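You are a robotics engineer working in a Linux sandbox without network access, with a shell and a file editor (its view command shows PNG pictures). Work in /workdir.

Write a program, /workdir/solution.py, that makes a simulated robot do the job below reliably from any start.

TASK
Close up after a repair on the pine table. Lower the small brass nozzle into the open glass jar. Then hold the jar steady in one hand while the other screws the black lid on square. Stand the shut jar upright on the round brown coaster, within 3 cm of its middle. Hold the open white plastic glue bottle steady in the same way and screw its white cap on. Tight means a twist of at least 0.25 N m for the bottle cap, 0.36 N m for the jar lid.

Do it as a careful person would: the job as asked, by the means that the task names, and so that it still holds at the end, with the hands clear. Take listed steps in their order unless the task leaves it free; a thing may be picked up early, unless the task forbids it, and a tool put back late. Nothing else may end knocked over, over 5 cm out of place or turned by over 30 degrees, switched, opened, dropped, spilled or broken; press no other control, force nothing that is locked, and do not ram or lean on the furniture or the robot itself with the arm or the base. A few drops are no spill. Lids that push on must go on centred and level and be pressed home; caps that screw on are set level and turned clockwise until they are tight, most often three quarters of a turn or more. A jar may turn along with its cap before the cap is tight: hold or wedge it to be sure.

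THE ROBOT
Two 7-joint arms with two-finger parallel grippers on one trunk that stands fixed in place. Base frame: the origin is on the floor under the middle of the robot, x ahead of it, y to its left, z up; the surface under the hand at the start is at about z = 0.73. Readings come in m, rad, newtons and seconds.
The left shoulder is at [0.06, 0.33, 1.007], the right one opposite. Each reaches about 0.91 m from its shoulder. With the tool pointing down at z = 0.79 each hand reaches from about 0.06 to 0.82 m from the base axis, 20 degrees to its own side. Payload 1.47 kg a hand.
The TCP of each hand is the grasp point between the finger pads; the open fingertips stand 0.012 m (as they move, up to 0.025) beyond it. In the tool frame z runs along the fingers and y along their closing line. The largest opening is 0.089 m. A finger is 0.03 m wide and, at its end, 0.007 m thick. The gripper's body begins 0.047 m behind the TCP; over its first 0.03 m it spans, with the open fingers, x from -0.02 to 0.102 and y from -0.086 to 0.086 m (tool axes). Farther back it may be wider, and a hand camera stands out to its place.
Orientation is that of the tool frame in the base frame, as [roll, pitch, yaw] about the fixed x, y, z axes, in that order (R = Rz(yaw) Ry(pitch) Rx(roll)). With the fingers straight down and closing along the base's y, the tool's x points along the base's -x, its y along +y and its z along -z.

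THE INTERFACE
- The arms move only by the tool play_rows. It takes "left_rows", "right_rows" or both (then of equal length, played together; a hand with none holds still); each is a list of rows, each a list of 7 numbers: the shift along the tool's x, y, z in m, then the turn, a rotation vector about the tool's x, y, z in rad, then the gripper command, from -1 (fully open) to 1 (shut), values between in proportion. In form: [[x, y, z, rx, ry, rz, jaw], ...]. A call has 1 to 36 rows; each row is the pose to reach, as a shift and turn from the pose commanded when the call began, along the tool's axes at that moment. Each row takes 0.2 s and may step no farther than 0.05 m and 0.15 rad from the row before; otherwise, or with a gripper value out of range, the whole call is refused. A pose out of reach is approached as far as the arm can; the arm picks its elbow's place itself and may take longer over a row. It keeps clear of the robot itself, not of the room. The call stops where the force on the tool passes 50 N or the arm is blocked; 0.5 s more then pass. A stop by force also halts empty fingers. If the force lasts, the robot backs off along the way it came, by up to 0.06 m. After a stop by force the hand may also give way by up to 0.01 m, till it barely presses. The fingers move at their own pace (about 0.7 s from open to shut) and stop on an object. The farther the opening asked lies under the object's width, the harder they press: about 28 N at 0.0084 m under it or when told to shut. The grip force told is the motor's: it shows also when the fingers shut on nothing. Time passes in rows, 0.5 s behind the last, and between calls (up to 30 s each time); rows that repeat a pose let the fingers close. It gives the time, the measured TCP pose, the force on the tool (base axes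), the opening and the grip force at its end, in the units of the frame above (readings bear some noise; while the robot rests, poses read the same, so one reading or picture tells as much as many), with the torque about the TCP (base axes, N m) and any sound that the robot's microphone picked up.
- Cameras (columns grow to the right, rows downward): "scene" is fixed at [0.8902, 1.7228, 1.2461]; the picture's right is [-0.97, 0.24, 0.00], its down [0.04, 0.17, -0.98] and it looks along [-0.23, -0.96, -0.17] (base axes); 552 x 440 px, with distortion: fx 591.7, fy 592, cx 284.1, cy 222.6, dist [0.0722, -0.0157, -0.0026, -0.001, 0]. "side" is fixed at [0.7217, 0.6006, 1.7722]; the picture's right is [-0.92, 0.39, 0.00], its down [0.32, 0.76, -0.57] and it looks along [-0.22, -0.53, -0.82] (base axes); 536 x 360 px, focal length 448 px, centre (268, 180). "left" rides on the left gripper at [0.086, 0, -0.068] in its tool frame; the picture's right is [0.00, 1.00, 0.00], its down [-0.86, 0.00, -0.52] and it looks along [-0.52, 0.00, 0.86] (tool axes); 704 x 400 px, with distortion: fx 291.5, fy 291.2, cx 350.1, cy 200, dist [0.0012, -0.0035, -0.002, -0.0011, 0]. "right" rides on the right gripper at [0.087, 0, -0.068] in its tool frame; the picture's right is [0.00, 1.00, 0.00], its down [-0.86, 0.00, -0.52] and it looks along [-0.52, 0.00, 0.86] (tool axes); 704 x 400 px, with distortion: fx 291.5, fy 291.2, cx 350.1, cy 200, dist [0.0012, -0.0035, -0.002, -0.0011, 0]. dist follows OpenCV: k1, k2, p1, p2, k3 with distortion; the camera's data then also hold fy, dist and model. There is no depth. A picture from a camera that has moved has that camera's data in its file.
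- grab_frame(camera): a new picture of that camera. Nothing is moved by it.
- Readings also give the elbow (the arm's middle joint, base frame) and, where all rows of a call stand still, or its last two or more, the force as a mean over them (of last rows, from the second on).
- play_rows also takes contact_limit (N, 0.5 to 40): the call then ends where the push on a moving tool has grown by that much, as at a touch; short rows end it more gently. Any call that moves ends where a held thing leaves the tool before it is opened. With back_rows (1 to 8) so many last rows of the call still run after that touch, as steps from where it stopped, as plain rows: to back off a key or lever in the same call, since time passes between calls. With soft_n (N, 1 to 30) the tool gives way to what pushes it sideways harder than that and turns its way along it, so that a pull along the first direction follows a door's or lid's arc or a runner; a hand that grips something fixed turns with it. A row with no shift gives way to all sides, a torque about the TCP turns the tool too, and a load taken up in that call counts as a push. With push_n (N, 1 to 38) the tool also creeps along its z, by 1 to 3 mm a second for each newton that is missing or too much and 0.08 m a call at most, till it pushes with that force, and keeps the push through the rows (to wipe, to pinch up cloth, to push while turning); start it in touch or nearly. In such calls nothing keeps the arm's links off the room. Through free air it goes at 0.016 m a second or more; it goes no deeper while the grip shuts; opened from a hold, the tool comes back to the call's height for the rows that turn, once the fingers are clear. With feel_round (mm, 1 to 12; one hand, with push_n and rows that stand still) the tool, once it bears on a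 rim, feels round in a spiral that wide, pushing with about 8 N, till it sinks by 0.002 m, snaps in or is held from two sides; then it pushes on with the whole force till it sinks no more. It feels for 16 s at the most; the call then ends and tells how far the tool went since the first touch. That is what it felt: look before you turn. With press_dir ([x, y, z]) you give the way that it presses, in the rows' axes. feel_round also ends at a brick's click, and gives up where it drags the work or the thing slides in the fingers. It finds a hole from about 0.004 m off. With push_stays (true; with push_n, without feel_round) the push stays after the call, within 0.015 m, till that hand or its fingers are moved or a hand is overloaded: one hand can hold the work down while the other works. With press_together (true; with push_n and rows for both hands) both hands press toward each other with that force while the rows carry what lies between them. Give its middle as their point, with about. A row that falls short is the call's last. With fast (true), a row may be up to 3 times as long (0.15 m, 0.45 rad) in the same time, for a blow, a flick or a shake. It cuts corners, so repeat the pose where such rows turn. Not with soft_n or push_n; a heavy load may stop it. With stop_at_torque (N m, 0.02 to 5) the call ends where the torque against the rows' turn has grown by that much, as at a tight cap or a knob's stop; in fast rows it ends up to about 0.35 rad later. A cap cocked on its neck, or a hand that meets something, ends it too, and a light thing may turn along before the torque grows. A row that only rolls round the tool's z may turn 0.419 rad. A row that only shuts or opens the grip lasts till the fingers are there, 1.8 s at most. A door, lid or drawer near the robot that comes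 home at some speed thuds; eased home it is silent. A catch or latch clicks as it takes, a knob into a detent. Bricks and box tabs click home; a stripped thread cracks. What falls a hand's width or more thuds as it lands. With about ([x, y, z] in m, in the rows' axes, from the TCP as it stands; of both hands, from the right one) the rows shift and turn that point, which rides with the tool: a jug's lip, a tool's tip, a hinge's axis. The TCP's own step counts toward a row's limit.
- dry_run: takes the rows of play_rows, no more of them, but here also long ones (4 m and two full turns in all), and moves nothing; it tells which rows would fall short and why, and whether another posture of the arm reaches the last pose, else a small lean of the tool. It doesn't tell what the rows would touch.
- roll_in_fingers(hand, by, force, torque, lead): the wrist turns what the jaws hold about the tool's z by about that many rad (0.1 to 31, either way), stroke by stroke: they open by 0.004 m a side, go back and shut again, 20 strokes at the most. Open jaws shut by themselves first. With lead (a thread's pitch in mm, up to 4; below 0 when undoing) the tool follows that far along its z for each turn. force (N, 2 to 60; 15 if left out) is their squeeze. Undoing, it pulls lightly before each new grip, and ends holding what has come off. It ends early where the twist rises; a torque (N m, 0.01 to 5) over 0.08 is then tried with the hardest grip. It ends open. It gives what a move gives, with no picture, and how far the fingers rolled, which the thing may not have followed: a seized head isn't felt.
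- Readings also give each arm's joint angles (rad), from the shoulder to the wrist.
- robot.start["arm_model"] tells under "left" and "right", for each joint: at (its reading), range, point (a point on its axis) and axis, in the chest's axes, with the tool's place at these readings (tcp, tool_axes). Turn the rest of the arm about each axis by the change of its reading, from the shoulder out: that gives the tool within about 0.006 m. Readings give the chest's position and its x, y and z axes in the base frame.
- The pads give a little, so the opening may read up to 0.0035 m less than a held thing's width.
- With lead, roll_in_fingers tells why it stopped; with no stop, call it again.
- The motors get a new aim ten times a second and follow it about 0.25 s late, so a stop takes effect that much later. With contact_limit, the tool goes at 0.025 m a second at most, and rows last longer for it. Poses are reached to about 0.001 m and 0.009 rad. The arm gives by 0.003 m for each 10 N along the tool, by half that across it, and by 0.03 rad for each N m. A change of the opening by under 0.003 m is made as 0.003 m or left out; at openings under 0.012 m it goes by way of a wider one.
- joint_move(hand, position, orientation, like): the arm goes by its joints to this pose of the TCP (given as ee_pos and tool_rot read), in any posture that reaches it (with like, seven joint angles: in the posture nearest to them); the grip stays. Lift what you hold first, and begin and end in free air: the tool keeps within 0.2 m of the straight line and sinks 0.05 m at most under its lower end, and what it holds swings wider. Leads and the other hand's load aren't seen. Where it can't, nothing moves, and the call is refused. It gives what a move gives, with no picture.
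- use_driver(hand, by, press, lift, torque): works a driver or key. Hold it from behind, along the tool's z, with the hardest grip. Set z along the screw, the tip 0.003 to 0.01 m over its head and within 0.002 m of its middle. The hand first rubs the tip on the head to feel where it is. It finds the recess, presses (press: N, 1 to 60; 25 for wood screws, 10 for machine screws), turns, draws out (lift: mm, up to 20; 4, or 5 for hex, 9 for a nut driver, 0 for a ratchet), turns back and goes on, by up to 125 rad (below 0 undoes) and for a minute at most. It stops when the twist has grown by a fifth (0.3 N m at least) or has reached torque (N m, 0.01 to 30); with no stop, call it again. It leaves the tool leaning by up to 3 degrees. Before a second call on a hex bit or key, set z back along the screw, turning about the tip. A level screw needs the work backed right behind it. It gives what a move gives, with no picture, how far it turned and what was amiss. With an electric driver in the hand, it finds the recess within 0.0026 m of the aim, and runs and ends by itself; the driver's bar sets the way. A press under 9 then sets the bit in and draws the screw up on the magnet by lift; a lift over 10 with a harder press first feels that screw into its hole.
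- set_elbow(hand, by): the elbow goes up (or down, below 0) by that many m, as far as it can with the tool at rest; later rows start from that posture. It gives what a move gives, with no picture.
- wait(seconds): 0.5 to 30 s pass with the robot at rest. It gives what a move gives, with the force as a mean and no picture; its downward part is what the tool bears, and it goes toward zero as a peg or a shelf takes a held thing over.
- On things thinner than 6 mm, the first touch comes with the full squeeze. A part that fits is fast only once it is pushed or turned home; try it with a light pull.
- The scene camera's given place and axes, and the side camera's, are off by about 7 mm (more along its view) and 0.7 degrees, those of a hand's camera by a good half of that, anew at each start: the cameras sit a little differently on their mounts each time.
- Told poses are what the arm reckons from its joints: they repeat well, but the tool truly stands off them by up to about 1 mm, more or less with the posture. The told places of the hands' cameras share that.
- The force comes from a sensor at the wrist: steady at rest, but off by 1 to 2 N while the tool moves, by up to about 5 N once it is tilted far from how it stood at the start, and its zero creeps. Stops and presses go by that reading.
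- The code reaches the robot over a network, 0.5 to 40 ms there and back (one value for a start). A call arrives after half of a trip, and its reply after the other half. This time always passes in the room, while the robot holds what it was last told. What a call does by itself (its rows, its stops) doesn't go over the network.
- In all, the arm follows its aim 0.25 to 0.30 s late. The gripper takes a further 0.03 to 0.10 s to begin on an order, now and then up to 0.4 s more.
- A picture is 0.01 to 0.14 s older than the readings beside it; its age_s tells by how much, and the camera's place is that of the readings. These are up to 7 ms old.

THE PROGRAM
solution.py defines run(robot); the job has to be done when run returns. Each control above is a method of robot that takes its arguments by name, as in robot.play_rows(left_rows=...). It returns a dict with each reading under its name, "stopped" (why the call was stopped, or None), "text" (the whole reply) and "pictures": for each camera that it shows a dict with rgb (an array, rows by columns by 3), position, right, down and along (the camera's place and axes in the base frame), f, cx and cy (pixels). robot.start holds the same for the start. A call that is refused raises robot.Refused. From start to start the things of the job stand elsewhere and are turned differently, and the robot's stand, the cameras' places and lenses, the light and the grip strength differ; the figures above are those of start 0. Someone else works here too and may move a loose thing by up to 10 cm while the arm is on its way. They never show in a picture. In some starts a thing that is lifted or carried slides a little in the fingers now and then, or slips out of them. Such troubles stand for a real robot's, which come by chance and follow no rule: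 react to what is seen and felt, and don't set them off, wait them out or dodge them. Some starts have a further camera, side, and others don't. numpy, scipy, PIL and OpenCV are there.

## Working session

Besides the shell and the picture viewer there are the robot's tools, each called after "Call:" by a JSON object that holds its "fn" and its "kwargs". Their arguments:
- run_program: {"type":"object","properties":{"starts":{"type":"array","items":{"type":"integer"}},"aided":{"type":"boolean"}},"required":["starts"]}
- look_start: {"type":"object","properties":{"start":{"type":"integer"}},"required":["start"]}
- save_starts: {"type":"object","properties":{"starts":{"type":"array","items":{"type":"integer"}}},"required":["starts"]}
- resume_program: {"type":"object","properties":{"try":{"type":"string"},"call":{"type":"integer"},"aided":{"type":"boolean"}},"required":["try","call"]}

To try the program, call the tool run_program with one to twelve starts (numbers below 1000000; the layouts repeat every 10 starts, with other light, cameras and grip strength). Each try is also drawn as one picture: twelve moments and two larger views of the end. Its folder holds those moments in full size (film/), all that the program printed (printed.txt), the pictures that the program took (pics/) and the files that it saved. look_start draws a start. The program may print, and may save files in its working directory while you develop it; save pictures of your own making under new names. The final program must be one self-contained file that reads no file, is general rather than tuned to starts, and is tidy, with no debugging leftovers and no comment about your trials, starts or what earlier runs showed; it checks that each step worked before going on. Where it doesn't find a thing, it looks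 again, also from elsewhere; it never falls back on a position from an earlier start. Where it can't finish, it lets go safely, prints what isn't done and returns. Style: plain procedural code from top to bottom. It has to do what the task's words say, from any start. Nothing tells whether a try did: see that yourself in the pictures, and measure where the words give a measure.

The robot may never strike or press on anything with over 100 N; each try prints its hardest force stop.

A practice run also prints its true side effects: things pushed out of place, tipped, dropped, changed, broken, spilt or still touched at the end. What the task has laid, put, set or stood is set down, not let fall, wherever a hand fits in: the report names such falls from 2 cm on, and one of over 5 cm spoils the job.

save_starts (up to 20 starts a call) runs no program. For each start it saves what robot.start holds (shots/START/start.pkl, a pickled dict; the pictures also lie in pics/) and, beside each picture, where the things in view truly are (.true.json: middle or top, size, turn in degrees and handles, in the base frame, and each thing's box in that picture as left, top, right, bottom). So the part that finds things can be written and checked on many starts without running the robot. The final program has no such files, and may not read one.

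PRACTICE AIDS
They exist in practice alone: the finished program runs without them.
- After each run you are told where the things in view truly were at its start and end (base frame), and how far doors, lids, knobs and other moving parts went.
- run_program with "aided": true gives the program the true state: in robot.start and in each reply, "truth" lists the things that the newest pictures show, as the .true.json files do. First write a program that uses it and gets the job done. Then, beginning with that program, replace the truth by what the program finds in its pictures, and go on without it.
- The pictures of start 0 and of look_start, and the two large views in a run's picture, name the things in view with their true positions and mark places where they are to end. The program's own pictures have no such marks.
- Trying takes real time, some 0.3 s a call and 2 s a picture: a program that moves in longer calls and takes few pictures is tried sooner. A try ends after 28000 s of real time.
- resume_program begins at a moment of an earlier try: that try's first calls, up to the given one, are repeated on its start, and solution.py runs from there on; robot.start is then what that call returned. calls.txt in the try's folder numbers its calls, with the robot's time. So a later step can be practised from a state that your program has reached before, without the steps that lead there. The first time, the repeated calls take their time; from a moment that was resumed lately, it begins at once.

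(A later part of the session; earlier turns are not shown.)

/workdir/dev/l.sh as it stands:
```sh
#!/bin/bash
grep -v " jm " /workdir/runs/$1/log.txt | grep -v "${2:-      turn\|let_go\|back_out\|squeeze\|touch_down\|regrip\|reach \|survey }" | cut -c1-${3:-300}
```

```bash
cd /workdir; dev/l.sh 022_start8 "fetch_options\|      turn\|let_go\|back_out\|squeeze\|touch_down\|regrip\|reach \|survey " 200| sed -n 55,130p; cd dev; python v0.py "show(['022s8:34','022s8:36','022s8:38','022s8:40','022s8:35','022s8:37'],3,450)"
```

```text
      TRUE lid [0.46, -0.211, 0.824] -> [0.824, -0.294, 0.832] tilt 0
[449]  sort_out  ->  cpu 2.6 #33 shut jar [ 0.8235 -0.2954] s0.68/1.0 err [-0.5 -1.4]; bottle [0.2716 0.1013] s0.57/1.1 err [ 0.6 -0.7]; coaster [ 0.8259 -0.2931] s0.69/0.7 err [ 1.9 -1.1]; cap [0.311
Next: screw the cap on the bottle.
[459]  hold_options bottle -> 4 cpu 12.5
[476]  look_at right bottle -> None cpu 0.2 #34 bottle [0.2716 0.1013] s0.57/1.1 err [ 0.6 -0.7]
[481]   look_at right bottle ->  cpu 0.2 #35 bottle [0.272  0.1003] s0.68/1.0 err [ 1.  -1.7]
[481]  look_around right bottle ->  cpu 0.5 p=[0.1761, 0.1578, 0.9874] F=[-0.4, -0.2, -0.5] Tz=0.03 o=0.0739 
[485]  hold_options bottle -> 4 cpu 14.5
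[503]  look_at right bottle -> None cpu 0.2 #36 bottle [0.272  0.1003] s0.68/1.0 err [ 1.  -1.7]
[508]   look_at right bottle ->  cpu 0.3 #37 bottle [0.2721 0.1002] s0.67/1.0 err [ 1.1 -1.8]
[508]  look_around right bottle ->  cpu 0.5 p=[0.1764, 0.1563, 0.9862] F=[-0.5, -0.4, -0.5] Tz=0.02 o=0.0739 
[514]  hold_options bottle -> 4 cpu 12.6
[531]  look_at right bottle -> None cpu 0.2 #38 bottle [0.2721 0.1002] s0.67/1.0 err [ 1.1 -1.8]
[535]   look_at right bottle ->  cpu 0.2 #39 bottle [0.272  0.1003] s0.68/1.0 err [ 1.  -1.7]
[535]  look_around right bottle ->  cpu 0.6 p=[0.1764, 0.1561, 0.9872] F=[-0.3, 0.0, -0.6] Tz=0.03 o=0.0739 
[540]  hold_options bottle -> 4 cpu 13.3
[557]  look_at right bottle -> None cpu 0.2 #40 bottle [0.272  0.1003] s0.68/1.0 err [ 1.  -1.7]
[564]   look_at right bottle ->  cpu 0.2 #41 bottle [0.2719 0.1003] s0.68/1.0 err [ 0.9 -1.7]
[564]  look_around right bottle ->  cpu 0.5 p=[0.1782, 0.1569, 0.9867] F=[-0.1, -0.2, -0.7] Tz=0.04 o=0.0739 
[566]  hold_options bottle -> 4 cpu 13.4
[583]  look_at right bottle -> None cpu 0.2 #42 bottle [0.2719 0.1003] s0.68/1.0 err [ 0.9 -1.7]
[589]   look_at right bottle ->  cpu 0.2 #43 bottle [0.2719 0.1001] s0.68/1.0 err [ 0.9 -1.9]
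[589]  look_around right bottle ->  cpu 0.4 p=[0.1772, 0.1566, 0.9868] F=[0.0, -0.4, -0.6] Tz=0.03 o=0.0739 
Setback: the bottle was found somewhere else at every look.
[603]  sort_out  ->  cpu 2.7 #46 shut jar [ 0.8233 -0.2954] s0.69/1.0 err [-0.7 -1.4]; bottle [0.2724 0.1009] s0.69/1.1 err [ 1.4 -1.1]; coaster [ 0.826  -0.2932] s0.68/0.7 err [ 2.  -1.2]; cap [0.312
Next: screw the cap on the bottle.
[613]  hold_options bottle -> 4 cpu 11.9
[630]  look_at right bottle -> None cpu 0.2 #47 bottle [0.2724 0.1009] s0.69/1.1 err [ 1.4 -1.1]
[635]   look_at right bottle ->  cpu 0.2 #48 bottle [0.2721 0.0999] s0.68/1.0 err [ 1.1 -2.1]
[635]  look_around right bottle ->  cpu 0.5 p=[0.1777, 0.1568, 0.9872] F=[-0.1, -0.2, -0.5] Tz=0.03 o=0.0739 
[638]  hold_options bottle -> 4 cpu 9.5
[651]  look_at right bottle -> None cpu 0.2 #49 bottle [0.2721 0.0999] s0.68/1.0 err [ 1.1 -2.1]
[656]   look_at right bottle ->  cpu 0.2 #50 bottle [0.272  0.1002] s0.67/1.0 err [ 1.  -1.8]
[656]  look_around right bottle ->  cpu 0.6 p=[0.1773, 0.156, 0.9866] F=[-0.3, -0.6, -1.0] Tz=0.03 o=0.0739 
[660]  hold_options bottle -> 4 cpu 10.9
[676]  look_at right bottle -> None cpu 0.2 #51 bottle [0.272  0.1002] s0.67/1.0 err [ 1.  -1.8]
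[680]   look_at right bottle ->  cpu 0.2 #52 bottle [0.2718 0.1001] s0.68/1.0 err [ 0.8 -1.9]
[680]  look_around right bottle ->  cpu 0.5 p=[0.177, 0.1562, 0.987] F=[-0.2, -0.2, -0.6] Tz=0.02 o=0.0739 
[684]  hold_options bottle -> 4 cpu 10.2
[698]  look_at right bottle -> None cpu 0.2 #53 bottle [0.2718 0.1001] s0.68/1.0 err [ 0.8 -1.9]
[702]   look_at right bottle ->  cpu 0.2 #54 bottle [0.2718 0.1003] s0.67/1.0 err [ 0.8 -1.7]
[702]  look_around right bottle ->  cpu 0.5 p=[0.1769, 0.1558, 0.9872] F=[-0.2, -0.5, -0.5] Tz=0.0 o=0.0739 
[707]  hold_options bottle -> 4 cpu 11.0
[722]  look_at right bottle -> None cpu 0.2 #55 bottle [0.2718 0.1003] s0.67/1.0 err [ 0.8 -1.7]
[726]   look_at right bottle ->  cpu 0.3 #56 bottle [0.2726 0.0998] s0.67/1.0 err [ 1.6 -2.2]
[726]  look_around right bottle ->  cpu 0.6 p=[0.1776, 0.1555, 0.9875] F=[-0.1, -0.4, -1.2] Tz=0.02 o=0.0739 
Setback: the bottle was found somewhere else at every look.
[741]  sort_out  ->  cpu 4.8 #59 shut jar [ 0.8229 -0.2961] s0.67/1.0 err [-1.1 -2.1]; bottle [0.2726 0.1011] s0.55/2.0 err [ 1.6 -0.9]; coaster [ 0.826 -0.294] s0.68/0.7 err [ 2. -2.]; cap [0.3119 0.
Next: screw the cap on the bottle.
[754]  hold_options bottle -> 3 cpu 29.5
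[790]  look_at right bottle -> None cpu 0.2 #60 bottle [0.2726 0.1011] s0.55/2.0 err [ 1.6 -0.9]
[796]   look_at right bottle ->  cpu 0.3 #61 bottle [0.2722 0.1002] s0.67/1.0 err [ 1.2 -1.8]
[796]  look_around right bottle ->  cpu 0.7 p=[0.1779, 0.1574, 0.9875] F=[0.0, -0.5, -0.8] Tz=0.02 o=0.0739 
[800]  hold_options bottle -> 4 cpu 15.1
[818]   JM SETBACK right to [0.3186, -0.3229, 1.1826] stopped (right hand): the arm was blocked (forearm on something outside); the commanded pose is now the measured one
Setback: the right arm was stopped on its way (stopped (right hand): the arm was blocked (forearm on something outside); the commanded pose is now the measured one).
[832]  sort_out  ->  cpu 2.8 #64 shut jar [ 0.8231 -0.2954] s0.68/1.0 err [-0.9 -1.4]; bottle [0.2722 0.101 ] s0.69/1.1 err [ 1.2 -1. ]; coaster [ 0.826  -0.2931] s0.67/0.8 err [ 2.  -1.1]; cap [0.312
Next: screw the cap on the bottle.
[841]  hold_options bottle -> 4 cpu 12.6
[857]  look_at right bottle -> None cpu 0.3 #65 bottle [0.2722 0.101 ] s0.69/1.1 err [ 1.2 -1. ]
[863]   look_at right bottle ->  cpu 0.3 #66 bottle [0.2718 0.1005] s0.68/1.0 err [ 0.8 -1.5]
[863]  look_around right bottle ->  cpu 0.9 p=[0.1775, 0.1571, 0.9872] F=[-0.5, -0.5, -0.6] Tz=0.02 o=0.0739 
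[867]  hold_options bottle -> 4 cpu 14.2
[886]  look_at right bottle -> None cpu 0.2 #67 bottle [0.2718 0.1005] s0.68/1.0 err [ 0.8 -1.5]
[891]   look_at right bottle ->  cpu 0.4 #68 bottle [0.2718 0.1003] s0.67/1.0 err [ 0.8 -1.7]
[891]  look_around right bottle ->  cpu 0.7 p=[0.1765, 0.1561, 0.9871] F=[0.0, -0.7, -0.7] Tz=0.03 o=0.0739 
[896]  hold_options bottle -> 4 cpu 9.3
[909]  look_at right bottle -> None cpu 0.2 #69 bottle [0.2718 0.1003] s0.67/1.0 err [ 0.8 -1.7]
[914]   look_at right bottle ->  cpu 0.3 #70 bottle [0.2718 0.1005] s0.69/1.0 err [ 0.8 -1.5]
[914]  look_around right bottle ->  cpu 0.5 p=[0.1771, 0.156, 0.9867] F=[-0.1, -0.7, -0.6] Tz=0.01 o=0.0739 
[918]  hold_options bottle -> 4 cpu 16.3
[940]  look_at right bottle -> None cpu 0.2 #71 bottle [0.2718 0.1005] s0.69/1.0 err [ 0.8 -1.5]
[946]   look_at right bottle ->  cpu 0.2 #72 bottle [0.2719 0.1002] s0.69/1.0 err [ 0.9 -1.8]
[946]  look_around right bottle ->  cpu 0.7 p=[0.1777, 0.1563, 0.9873] F=[-0.3, -0.6, -0.7] Tz=0.01 o=0.0739 
[949]  hold_options bottle -> 4 cpu 11.9
[964]  look_at right bottle -> None cpu 0.2 #73 bottle [0.2719 0.1002] s0.69/1.0 err [ 0.9 -1.8]
```

View /workdir/dev/a.png

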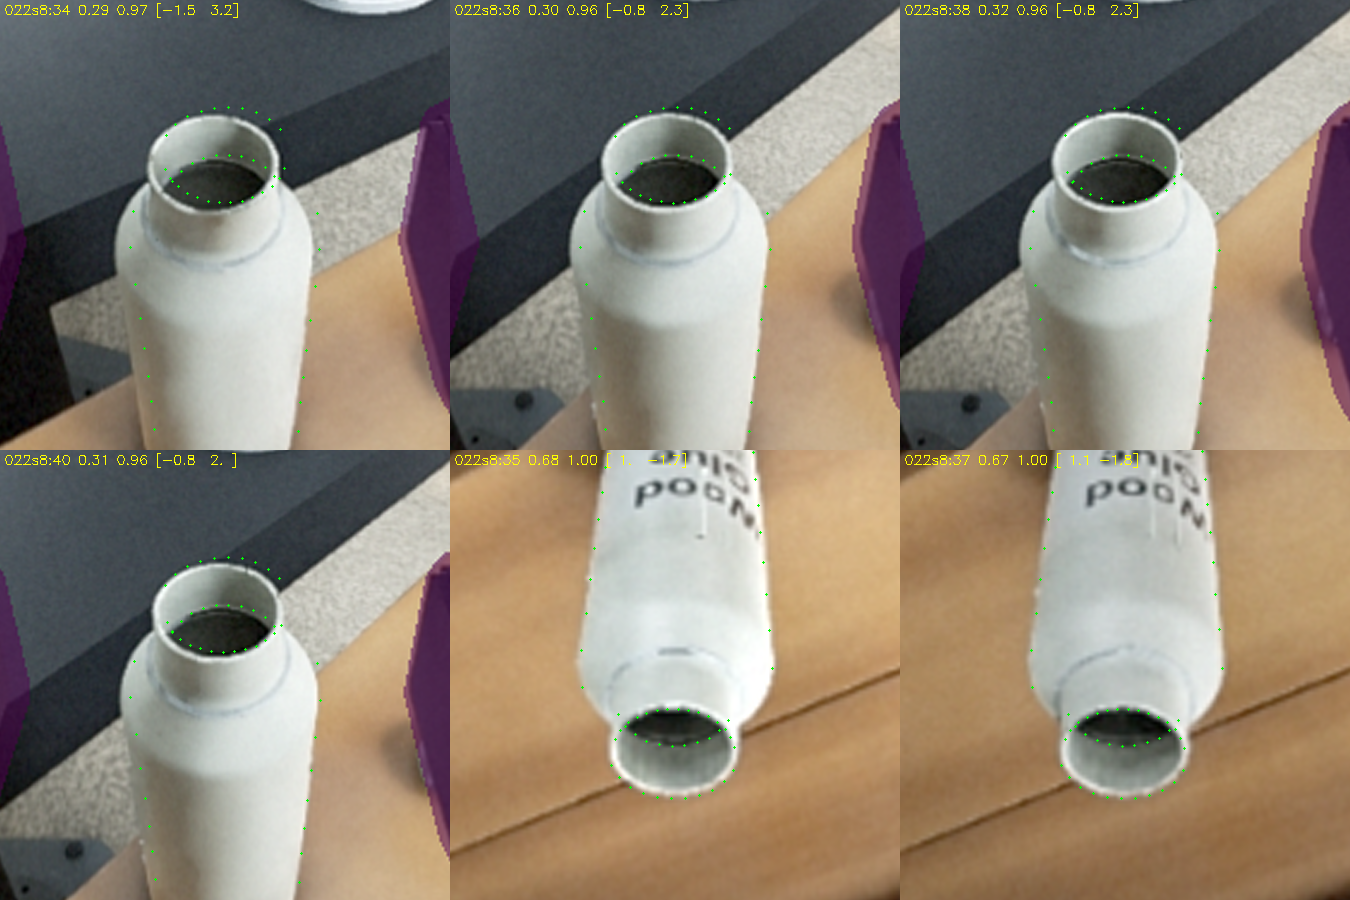

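```bash
cd /workdir; grep -n -B6 -A6 "JM SETBACK" runs/022_start8/log.txt runs/022_start6/log.txt | grep -v fetch_options | cut -c1-330; grep -n "JM FAIL\|REFUSED" runs/022_*/log.txt | cut -c1-400; grep -n "blocked" runs/022_start[68]/calls.txt | cut -c1-700; ls runs/022_start8; head -c 1500 runs/022_start8/calls.txt
```

```text
runs/022_start8/log.txt-479-[800]  hold_options bottle -> 4 cpu 15.1
runs/022_start8/log.txt:480:[818]   JM SETBACK right to [0.3186, -0.3229, 1.1826] stopped (right hand): the arm was blocked (forearm on something outside); the commanded pose is now the measured one
runs/022_start8/log.txt-481-[818] reach bottle hold_options -> !! cpu 46.0
runs/022_start8/log.txt-482-Setback: the right arm was stopped on its way (stopped (right hand): the arm was blocked (forearm on something outside); the commanded pose is now the measured one).
runs/022_start8/log.txt-483-[824]        jm left move 0.73 off 0.05 dt 2.6 p=[0.3865, 0.1858, 1.0461]
runs/022_start8/log.txt-484-[827]        jm right move 1.60 off 0.05 dt 2.8 p=[0.6877, -0.2868, 1.0464]
runs/022_start8/log.txt-485-[830]        jm right move 1.39 off 0.02 dt 2.5 p=[0.5878, -0.2819, 1.0068]
runs/022_start8/log.txt-486-[832]        jm right move 1.39 off 0.07 dt 2.3 p=[0.4683, -0.2334, 1.0471]
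--
runs/022_start8/log.txt-1147-[1962]        jm left move 1.22 off 0.01 dt 2.1 p=[0.5876, 0.2648, 1.0468]
runs/022_start8/log.txt-1148-[1962]  sort_out  ->  cpu 4.7 #159 shut jar [ 0.8233 -0.2966] s0.69/1.0 err [-0.7 -2.6]; bottle MISSING; coaster [ 0.827  -0.2939] s0.69/0.7 err [ 3.  -1.9]; cap [0.3119 0.1987] s0.79/2.0 err [ 0.9 -1.3]
runs/022_start8/log.txt-1149-[1969]        jm right move 1.18 off 0.02 dt 7.1 p=[0.461, -0.2381, 0.942]
runs/022_start8/log.txt-1150-[1971]        jm right move 1.16 off 0.03 dt 2.0 p=[0.4836, -0.0278, 1.0471]
runs/022_start8/log.txt-1151-[1971]  sort_out  ->  cpu 4.1 #160 shut jar [ 0.8218 -0.2954] s0.76/1.5 err [-2.2 -1.4]; bottle MISSING; coaster [ 0.8252 -0.2927] s0.77/1.2 err [ 1.2 -0.7]; cap [0.3119 0.1988] s0.80/2.3 err [ 0.9 -1.2]
runs/022_start8/log.txt-1152-[1980]        jm right move 2.49 off 0.01 dt 8.4 p=[0.2556, -0.0329, 1.0916]
runs/022_start8/log.txt:1153:[1982]   JM SETBACK right to [0.3161, -0.1354, 1.2957] stopped (right hand): the arm was blocked (forearm on something outside); the commanded pose is now the measured one
runs/022_start8/log.txt-1154-[1982] survey  -> !! cpu 14.2
runs/022_start8/log.txt-1155-Setback: the right arm was stopped on its way (stopped (right hand): the arm was blocked (forearm on something outside); the commanded pose is now the measured one).
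runs/022_start8/log.txt-1156-[1988]        jm left move 2.67 off 0.05 dt 4.0 p=[0.4731, 0.1838, 1.0478]
runs/022_start8/log.txt-1157-[1990]        jm right move 0.98 off 0.11 dt 2.1 p=[0.6878, -0.2877, 1.0474] from [0.417, -0.546, 0.33, 1.651, -0.291, 1.595, -0.267] to [0.226, 0.143, -0.157, 1.851, -0.03, 0.611, 0.097] got [0.12, 0.145, -0.047, 1.845, -0.054, 0.621, 0.113]
runs/022_start8/log.txt-1158-[1992]        jm right move 0.30 off 0.03 dt 2.3 p=[0.6222, -0.2997, 1.1403]
runs/022_start8/log.txt-1159-[1996]        jm right move 2.21 off 0.03 dt 3.2 p=[0.4619, -0.053, 1.0858]
--
runs/022_start6/log.txt-151-[312] reach jar shifting_options  coaster ->  cpu 4.2
runs/022_start6/log.txt-152-[315]   touch_down right -> 0.0007 cpu 0.0 p=[0.4341, -0.1298, 0.7904] F=[-0.2, 0.3, -0.9] Tz=-0.05 o=0.0884 
runs/022_start6/log.txt-153-[319]   squeeze right jar ->  cpu 0.0 p=[0.4341, -0.1298, 0.7893] F=[0.4, 0.2, -1.2] Tz=0.0 o=0.0648 
runs/022_start6/log.txt-154-[319]  grasp jar ->  cpu 0.0 p=[0.4341, -0.1298, 0.7893] F=[0.4, 0.2, -1.2] Tz=0.0 o=0.0648 
runs/022_start6/log.txt-155-[320] take jar ->  cpu 0.0 p=[0.4324, -0.1298, 0.8296] F=[0.3, 0.6, -3.9] Tz=0.01 o=0.0648 
runs/022_start6/log.txt-156-[321]        jm right move 0.21 off 0.02 dt 1.0 p=[0.4491, -0.215, 0.8352]
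runs/022_start6/log.txt:157:[322]   JM SETBACK right to [0.4499, -0.2152, 0.8355] stopped (right hand): the held thing left the tool; the commanded pose is now the measured one
runs/022_start6/log.txt-158-Setback: the jar slipped out of the right hand.
runs/022_start6/log.txt-159-[323] let_go right -> 0.0672 cpu 0.0 p=[0.4499, -0.2152, 0.8355] F=[0.0, 0.4, -0.7] Tz=-0.03 o=0.0672 
runs/022_start6/log.txt-160-[332]        jm left move 1.93 off 0.02 dt 3.1 p=[0.4759, 0.1881, 1.0476]
runs/022_start6/log.txt-161-      TRUE nozzle [0.429, -0.12, 0.743] -> [0.47, -0.207, 0.742] tilt 101
runs/022_start6/log.txt-162-      TRUE jar [0.436, -0.121, 0.779] -> [0.458, -0.211, 0.779] tilt 0
runs/022_start6/log.txt-163-      TRUE lid [0.436, -0.121, 0.824] -> [0.458, -0.211, 0.824] tilt 0
runs/022_start6/log.txt:164:[334]   JM SETBACK right to [0.4676, -0.2013, 0.9173] stopped (right hand): the arm was blocked (forearm on something outside); the commanded pose is now the measured one
runs/022_start6/log.txt-165-[334] survey  -> !! cpu 0.6
runs/022_start6/log.txt-166-Setback: the right arm was stopped on its way (stopped (right hand): the arm was blocked (forearm on something outside); the commanded pose is now the measured one).
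runs/022_start6/log.txt-167-[339]        jm left move 1.32 off 0.04 dt 3.4 p=[0.3894, 0.187, 1.0469]
runs/022_start6/log.txt-168-[343]        jm right move 1.55 off 0.05 dt 2.7 p=[0.4819, -0.0935, 1.0035]
runs/022_start6/log.txt-169-[345]        jm right move 1.36 off 0.04 dt 2.4 p=[0.6864, -0.283, 1.0478]
runs/022_start6/log.txt-170-[348]        jm right move 1.40 off 0.02 dt 2.6 p=[0.5859, -0.2833, 1.0025]
runs/022_start4/log.txt:7:   JM FAIL right from [-1.368, -0.232, 1.456, 1.672, 0.588, 1.55, 1.227] to [-2.153, -1.062, 0.874, 1.1, 0.509, 2.146, 2.218] got [-1.89, -0.675, 1.319, 1.129, 0.026, 2.032, 2.595] other [-0.136, 0.319, 0.48, 1.435, 0.038, 1.929, -2.772] gap 0.032
runs/022_start4/log.txt:322:   JM FAIL right from [-0.216, 0.92, 1.258, 1.787, -0.045, 1.621, -1.887] to [0.163, 1.65, 2.447, 1.739, -1.021, 2.545, -0.514] got [-0.148, 1.321, 2.164, 1.805, -0.838, 2.203, -0.791] other [0.106, -0.813, -0.387, 2.44, -0.279, 1.482, -2.499] gap 0.048
runs/022_start4/log.txt:646:   JM FAIL right from [-1.991, -1.62, 0.613, 2.361, 0.81, 2.227, 2.471] to [-2.312, -1.766, 0.404, 2.169, 1.897, 2.921, 0.77] got [-1.672, -1.332, 0.745, 2.155, 1.37, 2.215, 0.71] other [0.216, -0.85, -0.456, 2.436, -0.339, 1.506, -2.429] gap 0.025
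runs/022_start8/log.txt:726:   JM FAIL right from [-0.515, -0.555, 0.283, 2.316, 0.148, 1.365, -1.087] to [-0.58, -0.931, 0.396, 1.814, 0.233, 1.429, -1.256] got [-0.15, -0.806, 0.312, 1.82, -0.105, 1.407, -0.981] other [0.508, -0.976, -0.607, 2.414, -0.49, 1.604, -2.243] gap 0.017
runs/022_start8/log.txt:847:   JM FAIL left from [0.492, -0.965, -0.599, 2.414, -0.483, 1.6, 2.461] to [1.704, -1.303, -0.587, 1.815, -0.863, 2.16, 0.394] got [1.368, -1.079, -0.696, 1.861, -0.658, 1.909, 0.157] other [0.656, 0.115, 0.71, 1.878, -0.079, 1.176, -1.225] gap 0.036
runs/022_start8/log.txt:848:   JM FAIL left from [1.368, -1.079, -0.696, 1.861, -0.658, 1.909, 0.157] to [2.915, -1.641, -0.574, 1.217, -1.244, 2.721, -1.674] got [2.592, -1.274, -1.176, 1.3, -0.813, 2.313, -1.969] other [0.656, 0.115, 0.71, 1.878, -0.079, 1.178, -1.225] gap 0.02
calls.txt
film
film.png
log.txt
pics
printed.txt
shots.pkl
solution.py
1 2.7 s joint_move
2 2.7 s grab_frame
3 4.8 s play_rows
4 8.8 s joint_move
5 8.9 s grab_frame
6 11.4 s joint_move
7 13.6 s joint_move
8 13.6 s grab_frame
9 23.3 s joint_move
10 25.5 s joint_move
11 27.1 s joint_move
12 30.0 s joint_move
13 30.0 s grab_frame
14 34.4 s joint_move
15 34.4 s grab_frame
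16 37.9 s joint_move
17 37.9 s grab_frame
18 42.4 s joint_move
19 44.9 s joint_move
20 47.7 s joint_move
21 47.7 s grab_frame
22 52.0 s joint_move
23 52.0 s grab_frame
24 57.8 s joint_move
25 57.8 s grab_frame
26 63.0 s joint_move
27 65.4 s play_rows
28 65.4 s grab_frame
29 69.6 s play_rows
30 71.2 s play_rows
31 71.2 s grab_frame
32 72.3 s play_rows
33 73.0 s play_rows
34 73.8 s play_rows
35 74.5 s play_rows
36 76.7 s play_rows
37 78.4 s play_rows
38 79.2 s play_rows
39 80.7 s play_rows
40 81.9 s play_rows
41 82.6 s play_rows
42 84.0 s play_rows
43 85.9 s joint_move
44 86.7 s joint_move
45 88.4 s joint_move
46 88.4 s grab_frame
47 91.2 s play_rows
48 92.8 s play_rows
49 92.8 s grab_frame
50 93.9 s play_rows
51 94.6 s play_rows
52 95.4 s play_rows
53 96.2 s play_rows
54 98.3 s play_rows
55 99.8 s play_rows
56 101.2 s play_rows
57 102.5 s play_rows
58 103.5 s play_rows
59 104.5 s play_rows
60 106.2 s play_rows
61 112.1 s joint_move
62 112.1 s grab_frame
63 114.8 s joint_move
64 114.8 s grab_frame
65 117.3 s joint_move
66 119.6 s joint_move
67 119.6 s grab_frame
68 127.8 s joint_move
69 129.7 s joint_move
70 132.3 s joint_move
71 133.5 s joint_move
72 166.8 s joint_move
73 168.0 s pl
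```

```bash
cd /workdir; dev/l.sh 022_start6 "fetch_options\|      turn\|let_go\|back_out\|squeeze\|regrip\|reach \|survey " 250| sed -n 25,100p; dev/l.sh 022_start4 "fetch_options\|look_\|hold_opt\|reach \|survey " 250 | sed -n '/\[13[0-9][0-9]\]/,$p' | head -70
```

```text
[95] touch_down right -> 0.0056 cpu 0.0 p=[0.4371, -0.1204, 0.8526] F=[-0.2, -0.1, 0.7] Tz=-0.01 o=0.016 stopped in row 3 (right hand): the force on the tool changed by as muc
      TRUE nozzle [0.436, -0.12, 0.868] -> [0.429, -0.121, 0.743] tilt 101
[117]  sort_out  ->  cpu 4.4 #15 lid [0.34   0.1536] s0.85/2.0 err [0.  0.6]; jar [ 0.436  -0.1213] s0.86/2.0 err [-0.   0.7]; bottle [0.4136 0.1837] s0.68/1.4 err [-1.4  0.7]; coaster [ 0.7524 -0.3541] s0.76/1.5 err [-0.6 -0.1]; cap [0.3382 0.3538] 
Next: screw the lid on the jar.
[130]  hold_options jar -> 4 cpu 14.6
[152]  look_at right jar ->  cpu 0.2 #16 jar [ 0.4355 -0.1209] s0.77/1.0 err [-0.5  1.1]
[157]  touch_down right -> 0.0 cpu 0.0 p=[0.428, -0.1189, 0.8297] F=[0.4, 0.3, -0.9] Tz=-0.01 o=0.0887 
[157]  look_at right jar ->  cpu 0.2 #17 jar [ 0.436  -0.1209] s0.77/1.0 err [0.  1.1]
[164]  touch_down right -> 0.0002 cpu 0.0 p=[0.4287, -0.1183, 0.7899] F=[0.2, 0.5, -0.8] Tz=-0.03 o=0.0887 
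[168] grasp jar ->  cpu 0.0 p=[0.4289, -0.1188, 0.7899] F=[0.2, 0.0, -0.9] Tz=0.05 o=0.0648 
[172]  look_at left lid ->  cpu 0.3 #18 lid [0.3399 0.1538] s0.75/1.0 err [-0.1  0.8]
[178]  touch_down left -> -0.0005 cpu 0.0 p=[0.34, 0.1535, 0.8031] F=[-0.2, -0.3, 0.2] Tz=0.02 o=0.078 
[178]  look_at left lid ->  cpu 0.3 #19 lid [0.3404 0.1536] s0.75/1.0 err [0.4 0.6]
[185]   touch_down left -> -0.0002 cpu 0.0 p=[0.3399, 0.1542, 0.7534] F=[-0.1, -0.1, 0.0] Tz=0.02 o=0.078 
[187]  grasp lid ->  cpu 0.0 p=[0.3402, 0.1532, 0.7537] F=[-0.2, -0.1, 0.1] Tz=0.02 o=0.0553 
[189] take lid ->  cpu 0.0 p=[0.3413, 0.153, 0.804] F=[-0.3, -0.1, 0.0] Tz=0.01 o=0.0553 
      TRUE lid [0.34, 0.153, 0.737] -> [0.435, -0.12, 0.9] tilt 0
[197]  look_at left jar ->  cpu 0.2 #20 jar [ 0.4357 -0.121 ] s0.60/0.8 err [-0.3 -0. ]
[207]  touch_down left -> 0.0095 cpu 0.0 p=[0.4361, -0.1219, 0.8521] F=[-0.2, -0.1, 0.4] Tz=0.02 o=0.0547 stopped in row 3 (left hand): the force on the tool changed by as much
      FEEL ['the left tool went since the first touch: [0.0002, 0.0021, -0.0085]', 'stopped in row 8 (left hand): it sank and bears again, or is held from two sides; the commanded pose is now the measured one']
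[213] set_on jar ->  cpu 0.0 p=[0.4369, -0.1204, 0.8433] F=[-0.1, -0.3, 0.1] Tz=0.02 o=0.0547 stopped in row 8 (left hand): it sank and bears again, or is held from
[256] screw jar ->  cpu 0.1 p=[0.437, -0.1205, 0.8425] F=[-1.2, 0.7, 0.7] Tz=0.52 o=0.0559 
      TRUE lid [0.435, -0.12, 0.9] -> [0.436, -0.121, 0.824] tilt 0
[291]  sort_out  ->  cpu 2.8 #23 shut jar [ 0.4361 -0.1192] s0.85/1.8 err [0.1 1.8]; bottle [0.4138 0.1836] s0.69/1.4 err [-1.2  0.6]; coaster [ 0.7518 -0.3543] s0.72/1.2 err [-1.2 -0.3]; cap [0.3382 0.3535] s0.67/1.0 err [-1.8  0.5]
Next: stand the jar on the coaster.
[297]  shifting_options jar  coaster -> 1 cpu 3.7
[304]  look_at right jar ->  cpu 0.2 #24 shut jar [ 0.436  -0.1222] s0.76/1.0 err [-0.  -1.2]
[308]  touch_down right -> 0.0006 cpu 0.0 p=[0.4343, -0.1305, 0.8303] F=[-0.1, 0.0, -0.9] Tz=-0.02 o=0.0884 
[308]  look_at right jar ->  cpu 0.2 #25 shut jar [ 0.4357 -0.122 ] s0.76/1.0 err [-0.3 -1. ]
[315]   touch_down right -> 0.0007 cpu 0.0 p=[0.4341, -0.1298, 0.7904] F=[-0.2, 0.3, -0.9] Tz=-0.05 o=0.0884 
[319]  grasp jar ->  cpu 0.0 p=[0.4341, -0.1298, 0.7893] F=[0.4, 0.2, -1.2] Tz=0.0 o=0.0648 
[320] take jar ->  cpu 0.0 p=[0.4324, -0.1298, 0.8296] F=[0.3, 0.6, -3.9] Tz=0.01 o=0.0648 
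[322]   JM SETBACK right to [0.4499, -0.2152, 0.8355] stopped (right hand): the held thing left the tool; the commanded pose is now the measured one
Setback: the jar slipped out of the right hand.
      TRUE nozzle [0.429, -0.12, 0.743] -> [0.47, -0.207, 0.742] tilt 101
      TRUE jar [0.436, -0.121, 0.779] -> [0.458, -0.211, 0.779] tilt 0
      TRUE lid [0.436, -0.121, 0.824] -> [0.458, -0.211, 0.824] tilt 0
[334]   JM SETBACK right to [0.4676, -0.2013, 0.9173] stopped (right hand): the arm was blocked (forearm on something outside); the commanded pose is now the measured one
Setback: the right arm was stopped on its way (stopped (right hand): the arm was blocked (forearm on something outside); the commanded pose is now the measured one).
[350]  sort_out  ->  cpu 2.3 #29 shut jar [ 0.4571 -0.2088] s0.84/1.6 err [-0.9  2.2]; bottle [0.4149 0.1833] s0.80/1.4 err [-0.1  0.3]; coaster [ 0.753  -0.3531] s0.77/1.6 err [-0.   0.9]; cap [0.3381 0.3541] s0.64/1.0 err [-1.9  1.1]
Next: stand the jar on the coaster.
[354]  shifting_options jar  coaster -> 1 cpu 1.8
[363]  look_at right jar ->  cpu 0.1 #30 shut jar [ 0.4586 -0.2085] s0.76/1.0 err [0.6 2.5]
[368]  touch_down right -> 0.0002 cpu 0.0 p=[0.4604, -0.2004, 0.8299] F=[0.0, 0.0, -0.3] Tz=0.03 o=0.0887 
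[368]  look_at right jar ->  cpu 0.2 #31 shut jar [ 0.4587 -0.2086] s0.77/1.0 err [0.7 2.4]
[375]   touch_down right -> 0.0004 cpu 0.0 p=[0.4613, -0.2013, 0.7901] F=[-0.1, -0.3, -0.4] Tz=0.04 o=0.0887 
[379]  grasp jar ->  cpu 0.0 p=[0.4609, -0.2008, 0.7894] F=[0.3, 0.2, -1.0] Tz=-0.02 o=0.0648 
[380] take jar ->  cpu 0.0 p=[0.4605, -0.201, 0.8299] F=[-0.1, 0.1, -4.1] Tz=0.05 o=0.0644 
[392]  touch_down right -> -0.0003 cpu 0.0 p=[0.7488, -0.3466, 0.7974] F=[-0.2, -0.2, -1.4] Tz=0.09 o=0.0644 stopped in row 9 (right hand): the force on the tool changed by as muc
[394] set_down jar ->  cpu 0.0 p=[0.7488, -0.3466, 0.7975] F=[0.0, -0.1, -0.7] Tz=0.06 o=0.0763 
      TRUE nozzle [0.47, -0.207, 0.742] -> [0.757, -0.347, 0.75] tilt 101
      TRUE jar [0.458, -0.211, 0.779] -> [0.755, -0.356, 0.787] tilt 0
      TRUE lid [0.458, -0.211, 0.824] -> [0.755, -0.356, 0.832] tilt 0
[410]  sort_out  ->  cpu 2.6 #34 shut jar [ 0.7548 -0.3554] s0.75/1.0 err [-0.2  0.6]; bottle [0.4135 0.1836] s0.70/1.4 err [-1.5  0.6]; coaster [ 0.7523 -0.354 ] s0.65/0.9 err [-0.7  0. ]; cap [0.338  0.3536] s0.68/1.0 err [-2.   0.6]
Next: screw the cap on the bottle.
[420]  hold_options bottle -> 4 cpu 21.8
[446]  look_at right bottle ->  cpu 0.1 #35 bottle [0.4146 0.1847] s0.69/0.9 err [-0.4  1.7]
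[451]  touch_down right -> 0.0004 cpu 0.0 p=[0.4187, 0.1783, 0.8511] F=[-0.6, 0.3, -1.0] Tz=-0.07 o=0.074 
[451]  look_at right bottle ->  cpu 0.1 #36 bottle [0.4149 0.1849] s0.55/0.8 err [-0.1  1.9]
[458]  touch_down right -> -0.0004 cpu 0.0 p=[0.4187, 0.1775, 0.8103] F=[-0.1, 0.3, -0.8] Tz=-0.02 o=0.074 
[462] grasp bottle ->  cpu 0.0 p=[0.4191, 0.1773, 0.8109] F=[-0.5, 0.1, -0.7] Tz=-0.06 o=0.05 
[469]  look_at left cap ->  cpu 0.2 #37 cap [0.3396 0.3524] s0.72/1.0 err [-0.4 -0.6]
[474]  touch_down left -> 0.0002 cpu 0.0 p=[0.3397, 0.352, 0.8064] F=[-0.2, 0.1, 0.1] Tz=0.01 o=0.0588 
[474]  look_at left cap ->  cpu 0.1 #38 cap [0.3397 0.3526] s0.72/1.0 err [-0.3 -0.4]
[482]   touch_down left -> -0.0002 cpu 0.0 p=[0.3402, 0.3527, 0.756] F=[-0.1, 0.3, 0.1] Tz=0.02 o=0.0588 
[486]  grasp cap ->  cpu 0.0 p=[0.3394, 0.3526, 0.7569] F=[0.0, 0.1, 0.3] Tz=0.02 o=0.0364 
[487] take cap ->  cpu 0.0 p=[0.3395, 0.3525, 0.8059] F=[0.3, 0.1, -0.2] Tz=0.01 o=0.0364 
      TRUE cap [0.34, 0.353, 0.738] -> [0.415, 0.185, 0.942] tilt 1
[493]  look_at left bottle ->  cpu 0.1 #39 bottle [0.4145 0.1837] s0.61/1.0 err [-1.5 -0.3]
[500]  touch_down left -> -0.0001 cpu 0.0 p=[0.4147, 0.1839, 0.8851] F=[0.6, 0.0, 0.7] Tz=0.01 o=0.0364 stopped in row 7 (left hand): the force on the tool changed by as much
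[500] set_on bottle ->  cpu 0.0 p=[0.4147, 0.1839, 0.8851] F=[0.6, 0.0, 0.7] Tz=0.01 o=0.0364 stopped in row 7 (left hand): the force on the tool changed by as much
[537] screw bottle ->  cpu 0.1 p=[0.4152, 0.184, 0.8853] F=[0.1, -0.1, 0.1] Tz=0.37 o=0.0364 
      TRUE cap [0.415, 0.185, 0.942] -> [0.415, 0.184, 0.864] tilt 0
[564]  sort_out  ->  cpu 2.0 #42 shut jar [ 0.7547 -0.3562] s0.75/1.0 err [-0.3 -0.2]; shut bottle [0.4147 0.1829] s0.75/1.7 err [-0.3 -1.1]; coaster [ 0.7558 -0.355 ] s0.65/0.8 err [ 2.8 -1. ]
[1312]  touch_down right -> -0.0001 cpu 0.0 p=[0.3822, -0.0198, 0.8061] F=[-0.6, -0.5, -0.4] Tz=0.02 o=0.0588 
[1319]   touch_down right -> 0.0001 cpu 0.0 p=[0.383, -0.019, 0.7563] F=[-0.7, -0.7, -0.3] Tz=0.02 o=0.0588 
[1320]   squeeze right cap ->  cpu 0.0 p=[0.383, -0.0189, 0.7564] F=[-0.6, -0.7, -0.3] Tz=0.02 o=0.0364 
[1320]  grasp cap ->  cpu 0.0 p=[0.383, -0.0189, 0.7564] F=[-0.6, -0.7, -0.3] Tz=0.02 o=0.0364 
[1321] take cap ->  cpu 0.0 p=[0.3826, -0.02, 0.8062] F=[-0.3, -0.9, -0.5] Tz=0.01 o=0.0364 
[1324] back_out  ->  cpu 0.0 p=[0.382, -0.0179, 0.8961] F=[-0.7, -0.4, -0.5] Tz=0.01 o=0.0364 
      TRUE cap [0.381, -0.02, 0.738] -> [0.268, 0.128, 0.941] tilt 0
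[1336]  touch_down right -> 0.0094 cpu 0.0 p=[0.2694, 0.1313, 0.8946] F=[-0.7, -0.3, 0.3] Tz=0.01 o=0.036 stopped in row 3 (right hand): the force on the tool changed by as muc
[1338]      turn 0.00 {'push_n': 8} z=0.8945 yaw=1.574 F=[-1.4, -2.6, 8.7] T=[0.08, 0.1, 0.04] To=0.17 
[1342]      turn 0.00 {'push_n': 6, 'feel_round': 6} z=0.8853 yaw=1.567 F=[-1.4, -0.3, -0.1] T=[0.11, -0.02, 0.01] To=0.15 stopped in row 8 (right hand): it sank and bears again, or is held from two side
      FEEL ['the right tool went since the first touch: [-0.0006, 0.0011, -0.0094]', 'stopped in row 8 (right hand): it sank and bears again, or is held from two sides; the commanded pose is now the measured one']
[1342] set_on bottle ->  cpu 0.0 p=[0.269, 0.1336, 0.8853] F=[-1.4, -0.3, -0.1] Tz=0.01 o=0.036 stopped in row 8 (right hand): it sank and bears again, or is held fro
[1344]   let_go right -> 0.0473 cpu 0.0 p=[0.269, 0.1336, 0.8853] F=[-0.8, -0.5, -0.6] Tz=0.01 o=0.0473 
[1348]   squeeze right cap ->  cpu 0.0 p=[0.2692, 0.1334, 0.8854] F=[-0.6, -0.2, -0.1] Tz=0.01 o=0.036 
[1348]  regrip cap -> 0.01 cpu 0.0 p=[0.2692, 0.1334, 0.8854] F=[-0.6, -0.2, -0.1] Tz=0.01 o=0.036 
[1353]      turn 2.10 {'push_n': 4, 'stop_at_torque': 0.14} z=0.8838 yaw=-0.527 F=[-0.4, -5.5, 4.4] T=[-0.07, -0.05, 0.04] To=0.16 
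[1355]   let_go right -> 0.0473 cpu 0.0 p=[0.271, 0.1311, 0.8838] F=[-0.5, -0.4, -0.1] Tz=0.01 o=0.0473 
[1359]      turn -2.10 {} z=0.884 yaw=1.569 F=[-0.8, -0.5, -0.2] T=[0.08, -0.08, 0.02] To=0.16 
[1363]   squeeze right cap ->  cpu 0.0 p=[0.2694, 0.1337, 0.8862] F=[-0.6, -0.5, -0.2] Tz=0.01 o=0.0367 
[1363]  regrip cap -> 0.01 cpu 0.1 p=[0.2694, 0.1337, 0.8862] F=[-0.6, -0.5, -0.2] Tz=0.01 o=0.0367 
[1367]      turn 2.10 {'push_n': 4, 'stop_at_torque': 0.14} z=0.8847 yaw=-0.531 F=[0.6, -6.2, 4.6] T=[-0.14, -0.07, 0.04] To=0.17 
[1370]   let_go right -> 0.0469 cpu 0.0 p=[0.2713, 0.1307, 0.8845] F=[-0.7, -0.3, -0.1] Tz=0.0 o=0.0469 
[1374]      turn -2.10 {} z=0.8837 yaw=1.573 F=[-0.3, -0.3, -0.2] T=[0.05, -0.02, 0.02] To=0.15 
[1374]  regrip cap -> !! cpu 0.0 p=[0.267, 0.1368, 0.8837] F=[-0.3, -0.3, -0.2] Tz=0.02 o=0.0469 
[1374] screw bottle -> !! cpu 0.2 p=[0.267, 0.1368, 0.8837] F=[-0.3, -0.3, -0.2] Tz=0.02 o=0.0469 
Setback: the right hand stayed 0.004 m short of its aim (no stop was told).
[1375] let_go left -> 0.0619 cpu 0.0 p=[0.2731, 0.1386, 0.8102] F=[-0.7, 0.4, 0.7] Tz=0.14 o=0.0619 
      TRUE bottle [0.268, 0.131, 0.799] -> [0.278, 0.131, 0.799] tilt 0
      TRUE cap [0.268, 0.128, 0.941] -> [0.278, 0.131, 0.864] tilt 0
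[1401]  sort_out  ->  cpu 2.5 #84 shut jar [ 0.8217 -0.3838] s0.71/1.0 err [-0.3  1.2]; shut bottle [0.2818 0.1303] s0.68/1.2 err [ 3.8 -0.7]; coaster [ 0.8196 -0.3856] s0.69/0.7 err [-0.4 -0.6]
Next: screw the cap on the bottle.
[1427]  touch_down left -> -0.0006 cpu 0.0 p=[0.2801, 0.1413, 0.8501] F=[-1.1, 0.4, 0.6] Tz=0.19 o=0.0738 
[1434]  touch_down left -> 0.0 cpu 0.0 p=[0.28, 0.1413, 0.8107] F=[-0.9, 0.5, 0.7] Tz=0.16 o=0.0738 
[1439]  squeeze left bottle ->  cpu 0.0 p=[0.2801, 0.1416, 0.8109] F=[-0.8, 0.6, 0.7] Tz=0.18 o=0.05 
[1439] grasp bottle ->  cpu 0.0 p=[0.2801, 0.1416, 0.8109] F=[-0.8, 0.6, 0.7] Tz=0.18 o=0.05 
[1453]  touch_down right -> -0.0003 cpu 0.0 p=[0.2833, 0.1309, 0.8999] F=[-0.2, -0.2, -0.1] Tz=0.0 o=0.0738 
[1473]  touch_down right -> 0.0 cpu 0.0 p=[0.2823, 0.1316, 0.9002] F=[-0.2, -0.4, -0.2] Tz=0.0 o=0.0738 
[1488]  touch_down right -> 0.0007 cpu 0.0 p=[0.2845, 0.1309, 0.9009] F=[-0.4, -0.2, -0.3] Tz=0.01 o=0.0738 
Setback: the bottle was found somewhere else at every look.
[1495] let_go left -> 0.0619 cpu 0.0 p=[0.28, 0.1416, 0.8109] F=[-0.7, 0.4, 0.8] Tz=0.13 o=0.0619 
[1518]  sort_out  ->  cpu 2.0 #100 shut jar [ 0.8211 -0.383 ] s0.71/1.0 err [-0.9  2. ]; shut bottle [0.2807 0.1305] s0.60/1.7 err [ 3.7 -0.5]; coaster [ 0.8198 -0.3843] s0.69/0.7 err [-0.2  0.7]
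Next: screw the cap on the bottle.
[1542]  touch_down left -> -0.0001 cpu 0.0 p=[0.279, 0.1404, 0.8506] F=[-1.4, 0.5, 0.7] Tz=0.2 o=0.0738 
[1549]  touch_down left -> 0.0008 cpu 0.0 p=[0.2796, 0.1408, 0.8115] F=[-0.9, 0.5, 0.5] Tz=0.14 o=0.0738 
[1553]  squeeze left bottle ->  cpu 0.0 p=[0.2795, 0.1417, 0.8105] F=[-1.0, 0.8, 0.7] Tz=0.14 o=0.05 
[1553] grasp bottle ->  cpu 0.0 p=[0.2795, 0.1417, 0.8105] F=[-1.0, 0.8, 0.7] Tz=0.14 o=0.05 
[1564]  touch_down right -> 0.0007 cpu 0.0 p=[0.2839, 0.1321, 0.9009] F=[0.0, -0.7, -0.2] Tz=0.0 o=0.0738 
[1583]  touch_down right -> 0.0009 cpu 0.0 p=[0.2819, 0.1311, 0.9011] F=[-0.2, -0.5, 0.1] Tz=0.01 o=0.0738 
[1602]  touch_down right -> 0.0005 cpu 0.0 p=[0.2827, 0.1316, 0.9007] F=[-0.2, -0.6, 0.1] Tz=0.02 o=0.0738 
Setback: the bottle was found somewhere else at every look.
[1609] let_go left -> 0.0619 cpu 0.0 p=[0.2795, 0.1418, 0.8105] F=[-0.9, 0.7, 1.0] Tz=0.17 o=0.0619 
[1629]  sort_out  ->  cpu 2.3 #116 shut jar [ 0.8211 -0.3831] s0.72/1.0 err [-0.9  1.9]; shut bottle [0.2776 0.1314] s0.74/1.7 err [0.6 0.4]; coaster [ 0.8195 -0.3857] s0.79/1.3 err [-0.5 -0.7]
Next: screw the cap on the bottle.
[1658]  touch_down left -> 0.0002 cpu 0.0 p=[0.2792, 0.1407, 0.8509] F=[-0.7, 0.3, 0.7] Tz=0.12 o=0.0738 
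[1664]  touch_down left -> -0.0002 cpu 0.0 p=[0.2787, 0.1412, 0.8105] F=[-0.9, 0.5, 0.4] Tz=0.15 o=0.0738 
[1668]  squeeze left bottle ->  cpu 0.0 p=[0.2791, 0.1412, 0.8106] F=[-0.5, 0.4, 0.8] Tz=0.14 o=0.05 
[1668] grasp bottle ->  cpu 0.0 p=[0.2791, 0.1412, 0.8106] F=[-0.5, 0.4, 0.8] Tz=0.14 o=0.05 
[1680]  touch_down right -> 0.0 cpu 0.0 p=[0.277, 0.134, 0.9002] F=[-0.4, -0.9, -0.2] Tz=0.01 o=0.0738 
[1682]   let_go right -> 0.0469 cpu 0.0 p=[0.277, 0.1337, 0.9001] F=[-0.2, -0.9, -0.2] Tz=0.01 o=0.0469 
[1687]   squeeze right cap ->  cpu 0.0 p=[0.2765, 0.1342, 0.8853] F=[-1.4, -2.9, 0.5] Tz=0.0 o=0.0367 
[1687]  regrip cap -> 0.02 cpu 0.0 p=[0.2765, 0.1342, 0.8853] F=[-1.4, -2.9, 0.5] Tz=0.0 o=0.0367 
[1688]      turn 2.10 {'push_n': 4, 'stop_at_torque': 0.14} z=0.8852 yaw=1.911 F=[-0.5, -1.0, -0.4] T=[0.15, -0.06, -0.2] To=0.34 stopped in row 4 (right hand): the torque grew by the amount asked; the commande
[1689]      turn 0.05 {} z=0.8851 yaw=1.874 F=[-0.6, -1.2, -0.4] T=[0.14, -0.02, 0.24] To=-0.09 
[1690]      turn 0.05 {} z=0.8851 yaw=1.826 F=[-0.2, -1.0, -0.4] T=[0.14, 0.0, 0.29] To=-0.13 
[1691]      turn 0.05 {} z=0.885 yaw=1.777 F=[0.0, -1.1, -0.5] T=[0.14, -0.04, 0.33] To=-0.15 
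[1692]      turn 0.05 {} z=0.885 yaw=1.727 F=[-0.1, -0.7, -0.6] T=[0.11, -0.05, 0.39] To=-0.22 
[1692] screw bottle ->  cpu 0.1 p=[0.2767, 0.1343, 0.885] F=[-0.1, -0.7, -0.6] Tz=0.39 o=0.0367 
[1693] let_go right -> 0.0469 cpu 0.0 p=[0.2767, 0.1343, 0.885] F=[-0.3, -0.6, -0.4] Tz=0.03 o=0.0469 
[1694]      turn -0.38 {} z=0.9007 yaw=2.093 F=[-0.3, -0.7, -0.4] T=[0.12, -0.03, 0.01] To=0.14 
[1696] back_out  ->  cpu 0.0 p=[0.2775, 0.1341, 0.9596] F=[-0.1, -0.8, -0.7] Tz=0.01 o=0.0469 
```

```bash
cd /workdir; ls runs/022_start8/film runs/022_start6/film; sed -n 150,185p runs/022_start6/calls.txt; grep -n " 81[0-9]\.\| 80[0-9]\.\| 198[0-2]\." runs/022_start8/calls.txt; cat runs/022_start6/printed.txt | head -20; cat dev/v7.py
```

```text
runs/022_start6/film:
00_0s.png
01_31s.png
02_62s.png
03_81s.png
04_106s.png
05_155s.png
06_197s.png
07_253s.png
08_314s.png
09_369s.png
10_467s.png
11_575s.png

runs/022_start8/film:
00_0s.png
01_63s.png
02_100s.png
03_197s.png
04_306s.png
05_473s.png
06_659s.png
07_987s.png
08_1190s.png
09_1497s.png
10_1750s.png
11_2162s.png
150 260.8 s play_rows
151 263.4 s joint_move
152 265.2 s joint_move
153 266.6 s play_rows
154 267.5 s play_rows
155 268.7 s play_rows
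156 271.1 s play_rows
157 272.3 s play_rows
158 278.2 s joint_move
159 278.2 s grab_frame
160 280.6 s joint_move
161 281.7 s joint_move
162 284.7 s joint_move
163 286.5 s joint_move
164 286.5 s grab_frame
165 289.0 s joint_move
166 291.2 s joint_move
167 291.2 s grab_frame
168 296.8 s joint_move
169 302.7 s joint_move
170 303.9 s play_rows
171 303.9 s grab_frame
172 306.9 s play_rows
173 308.5 s play_rows
174 308.5 s grab_frame
175 309.5 s play_rows
176 310.2 s play_rows
177 311.0 s play_rows
178 311.8 s play_rows
179 313.6 s play_rows
180 315.2 s play_rows
181 315.9 s play_rows
182 316.7 s play_rows
183 317.5 s play_rows
184 319.1 s play_rows
185 320.1 s play_rows
359:359 800.4 s joint_move
360:360 817.5 s joint_move
781:781 1981.8 s joint_move
Next: screw the lid on the jar.
      FEEL ['the left tool went since the first touch: [0.0002, 0.0021, -0.0085]', 'stopped in row 8 (left hand): it sank and bears again, or is held from two sides; the commanded pose is now the meas
[256] screw jar ->  cpu 0.1 p=[0.437, -0.1205, 0.8425] F=[-1.2, 0.7, 0.7] Tz=0.52 o=0.0559 
Setback: the jar slipped out of the right hand.
Setback: the right arm was stopped on its way (stopped (right hand): the arm was blocked (forearm on something outside); the commanded pose is now the measured one).
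Next: screw the cap on the bottle.
[537] screw bottle ->  cpu 0.1 p=[0.4152, 0.184, 0.8853] F=[0.1, -0.1, 0.1] Tz=0.37 o=0.0364 
from v0 import *
def roomviews(run,start):
    S=load(start); cell=SimpleNamespace(now=S,arms=ARMS,loads=dict.fromkeys(HANDS,NO_LOAD),eyes={h:SimpleNamespace(error=np.zeros(6)) for h in HANDS})
    pics=[(c,p) for c,p in S['pictures'].items() if c!='scene']
    views=[make_view(cell,c,p) for c,p in pics]; pics=[p for c,p in pics]
    if run:
        for k in range(3):
            c,v,s=case(f'{run}:{k}'); views.append(v); pics.append(s['pic'])
    return views,pics
def drawroom(views,pics,fits,n=2):
    t=[]
    for v,p in zip(views,pics):
        lens=np.array([[v.focal[0],0,v.middle[0]],[0,v.focal[1],v.middle[1]],[0,0,1]]); rgb=cv2.undistort(p['rgb'],lens,np.array(p.get('dist',np.zeros(5)),float))[:,:,::-1].copy()
        rgb=((rgb/255.)**.7*255).astype('u1'); m=np.isnan(uncluttered(v,'table').planes[0]); rgb[m]=rgb[m]//2+(40,0,40)
        for (kind,foot,turn),col in zip(fits,((0,255,0),(0,0,255),(255,255,0))):
            q,_=outline(EDGES[kind][0],turn,foot-v.place)
            for a,b,d in zip(*pixels(v,foot+q)):
                if d>0.01: cv2.circle(rgb,(int(a),int(b)),2,col,-1)
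        t.append(cv2.resize(rgb,(704,400)))
    sheet(t,n)
if __name__=='__main__':
    v,p=roomviews('014s4',4); drawroom(v,p,[('table',on_table((.6,-.017)),0),('table',on_table((.533,-.017)),0)])
```

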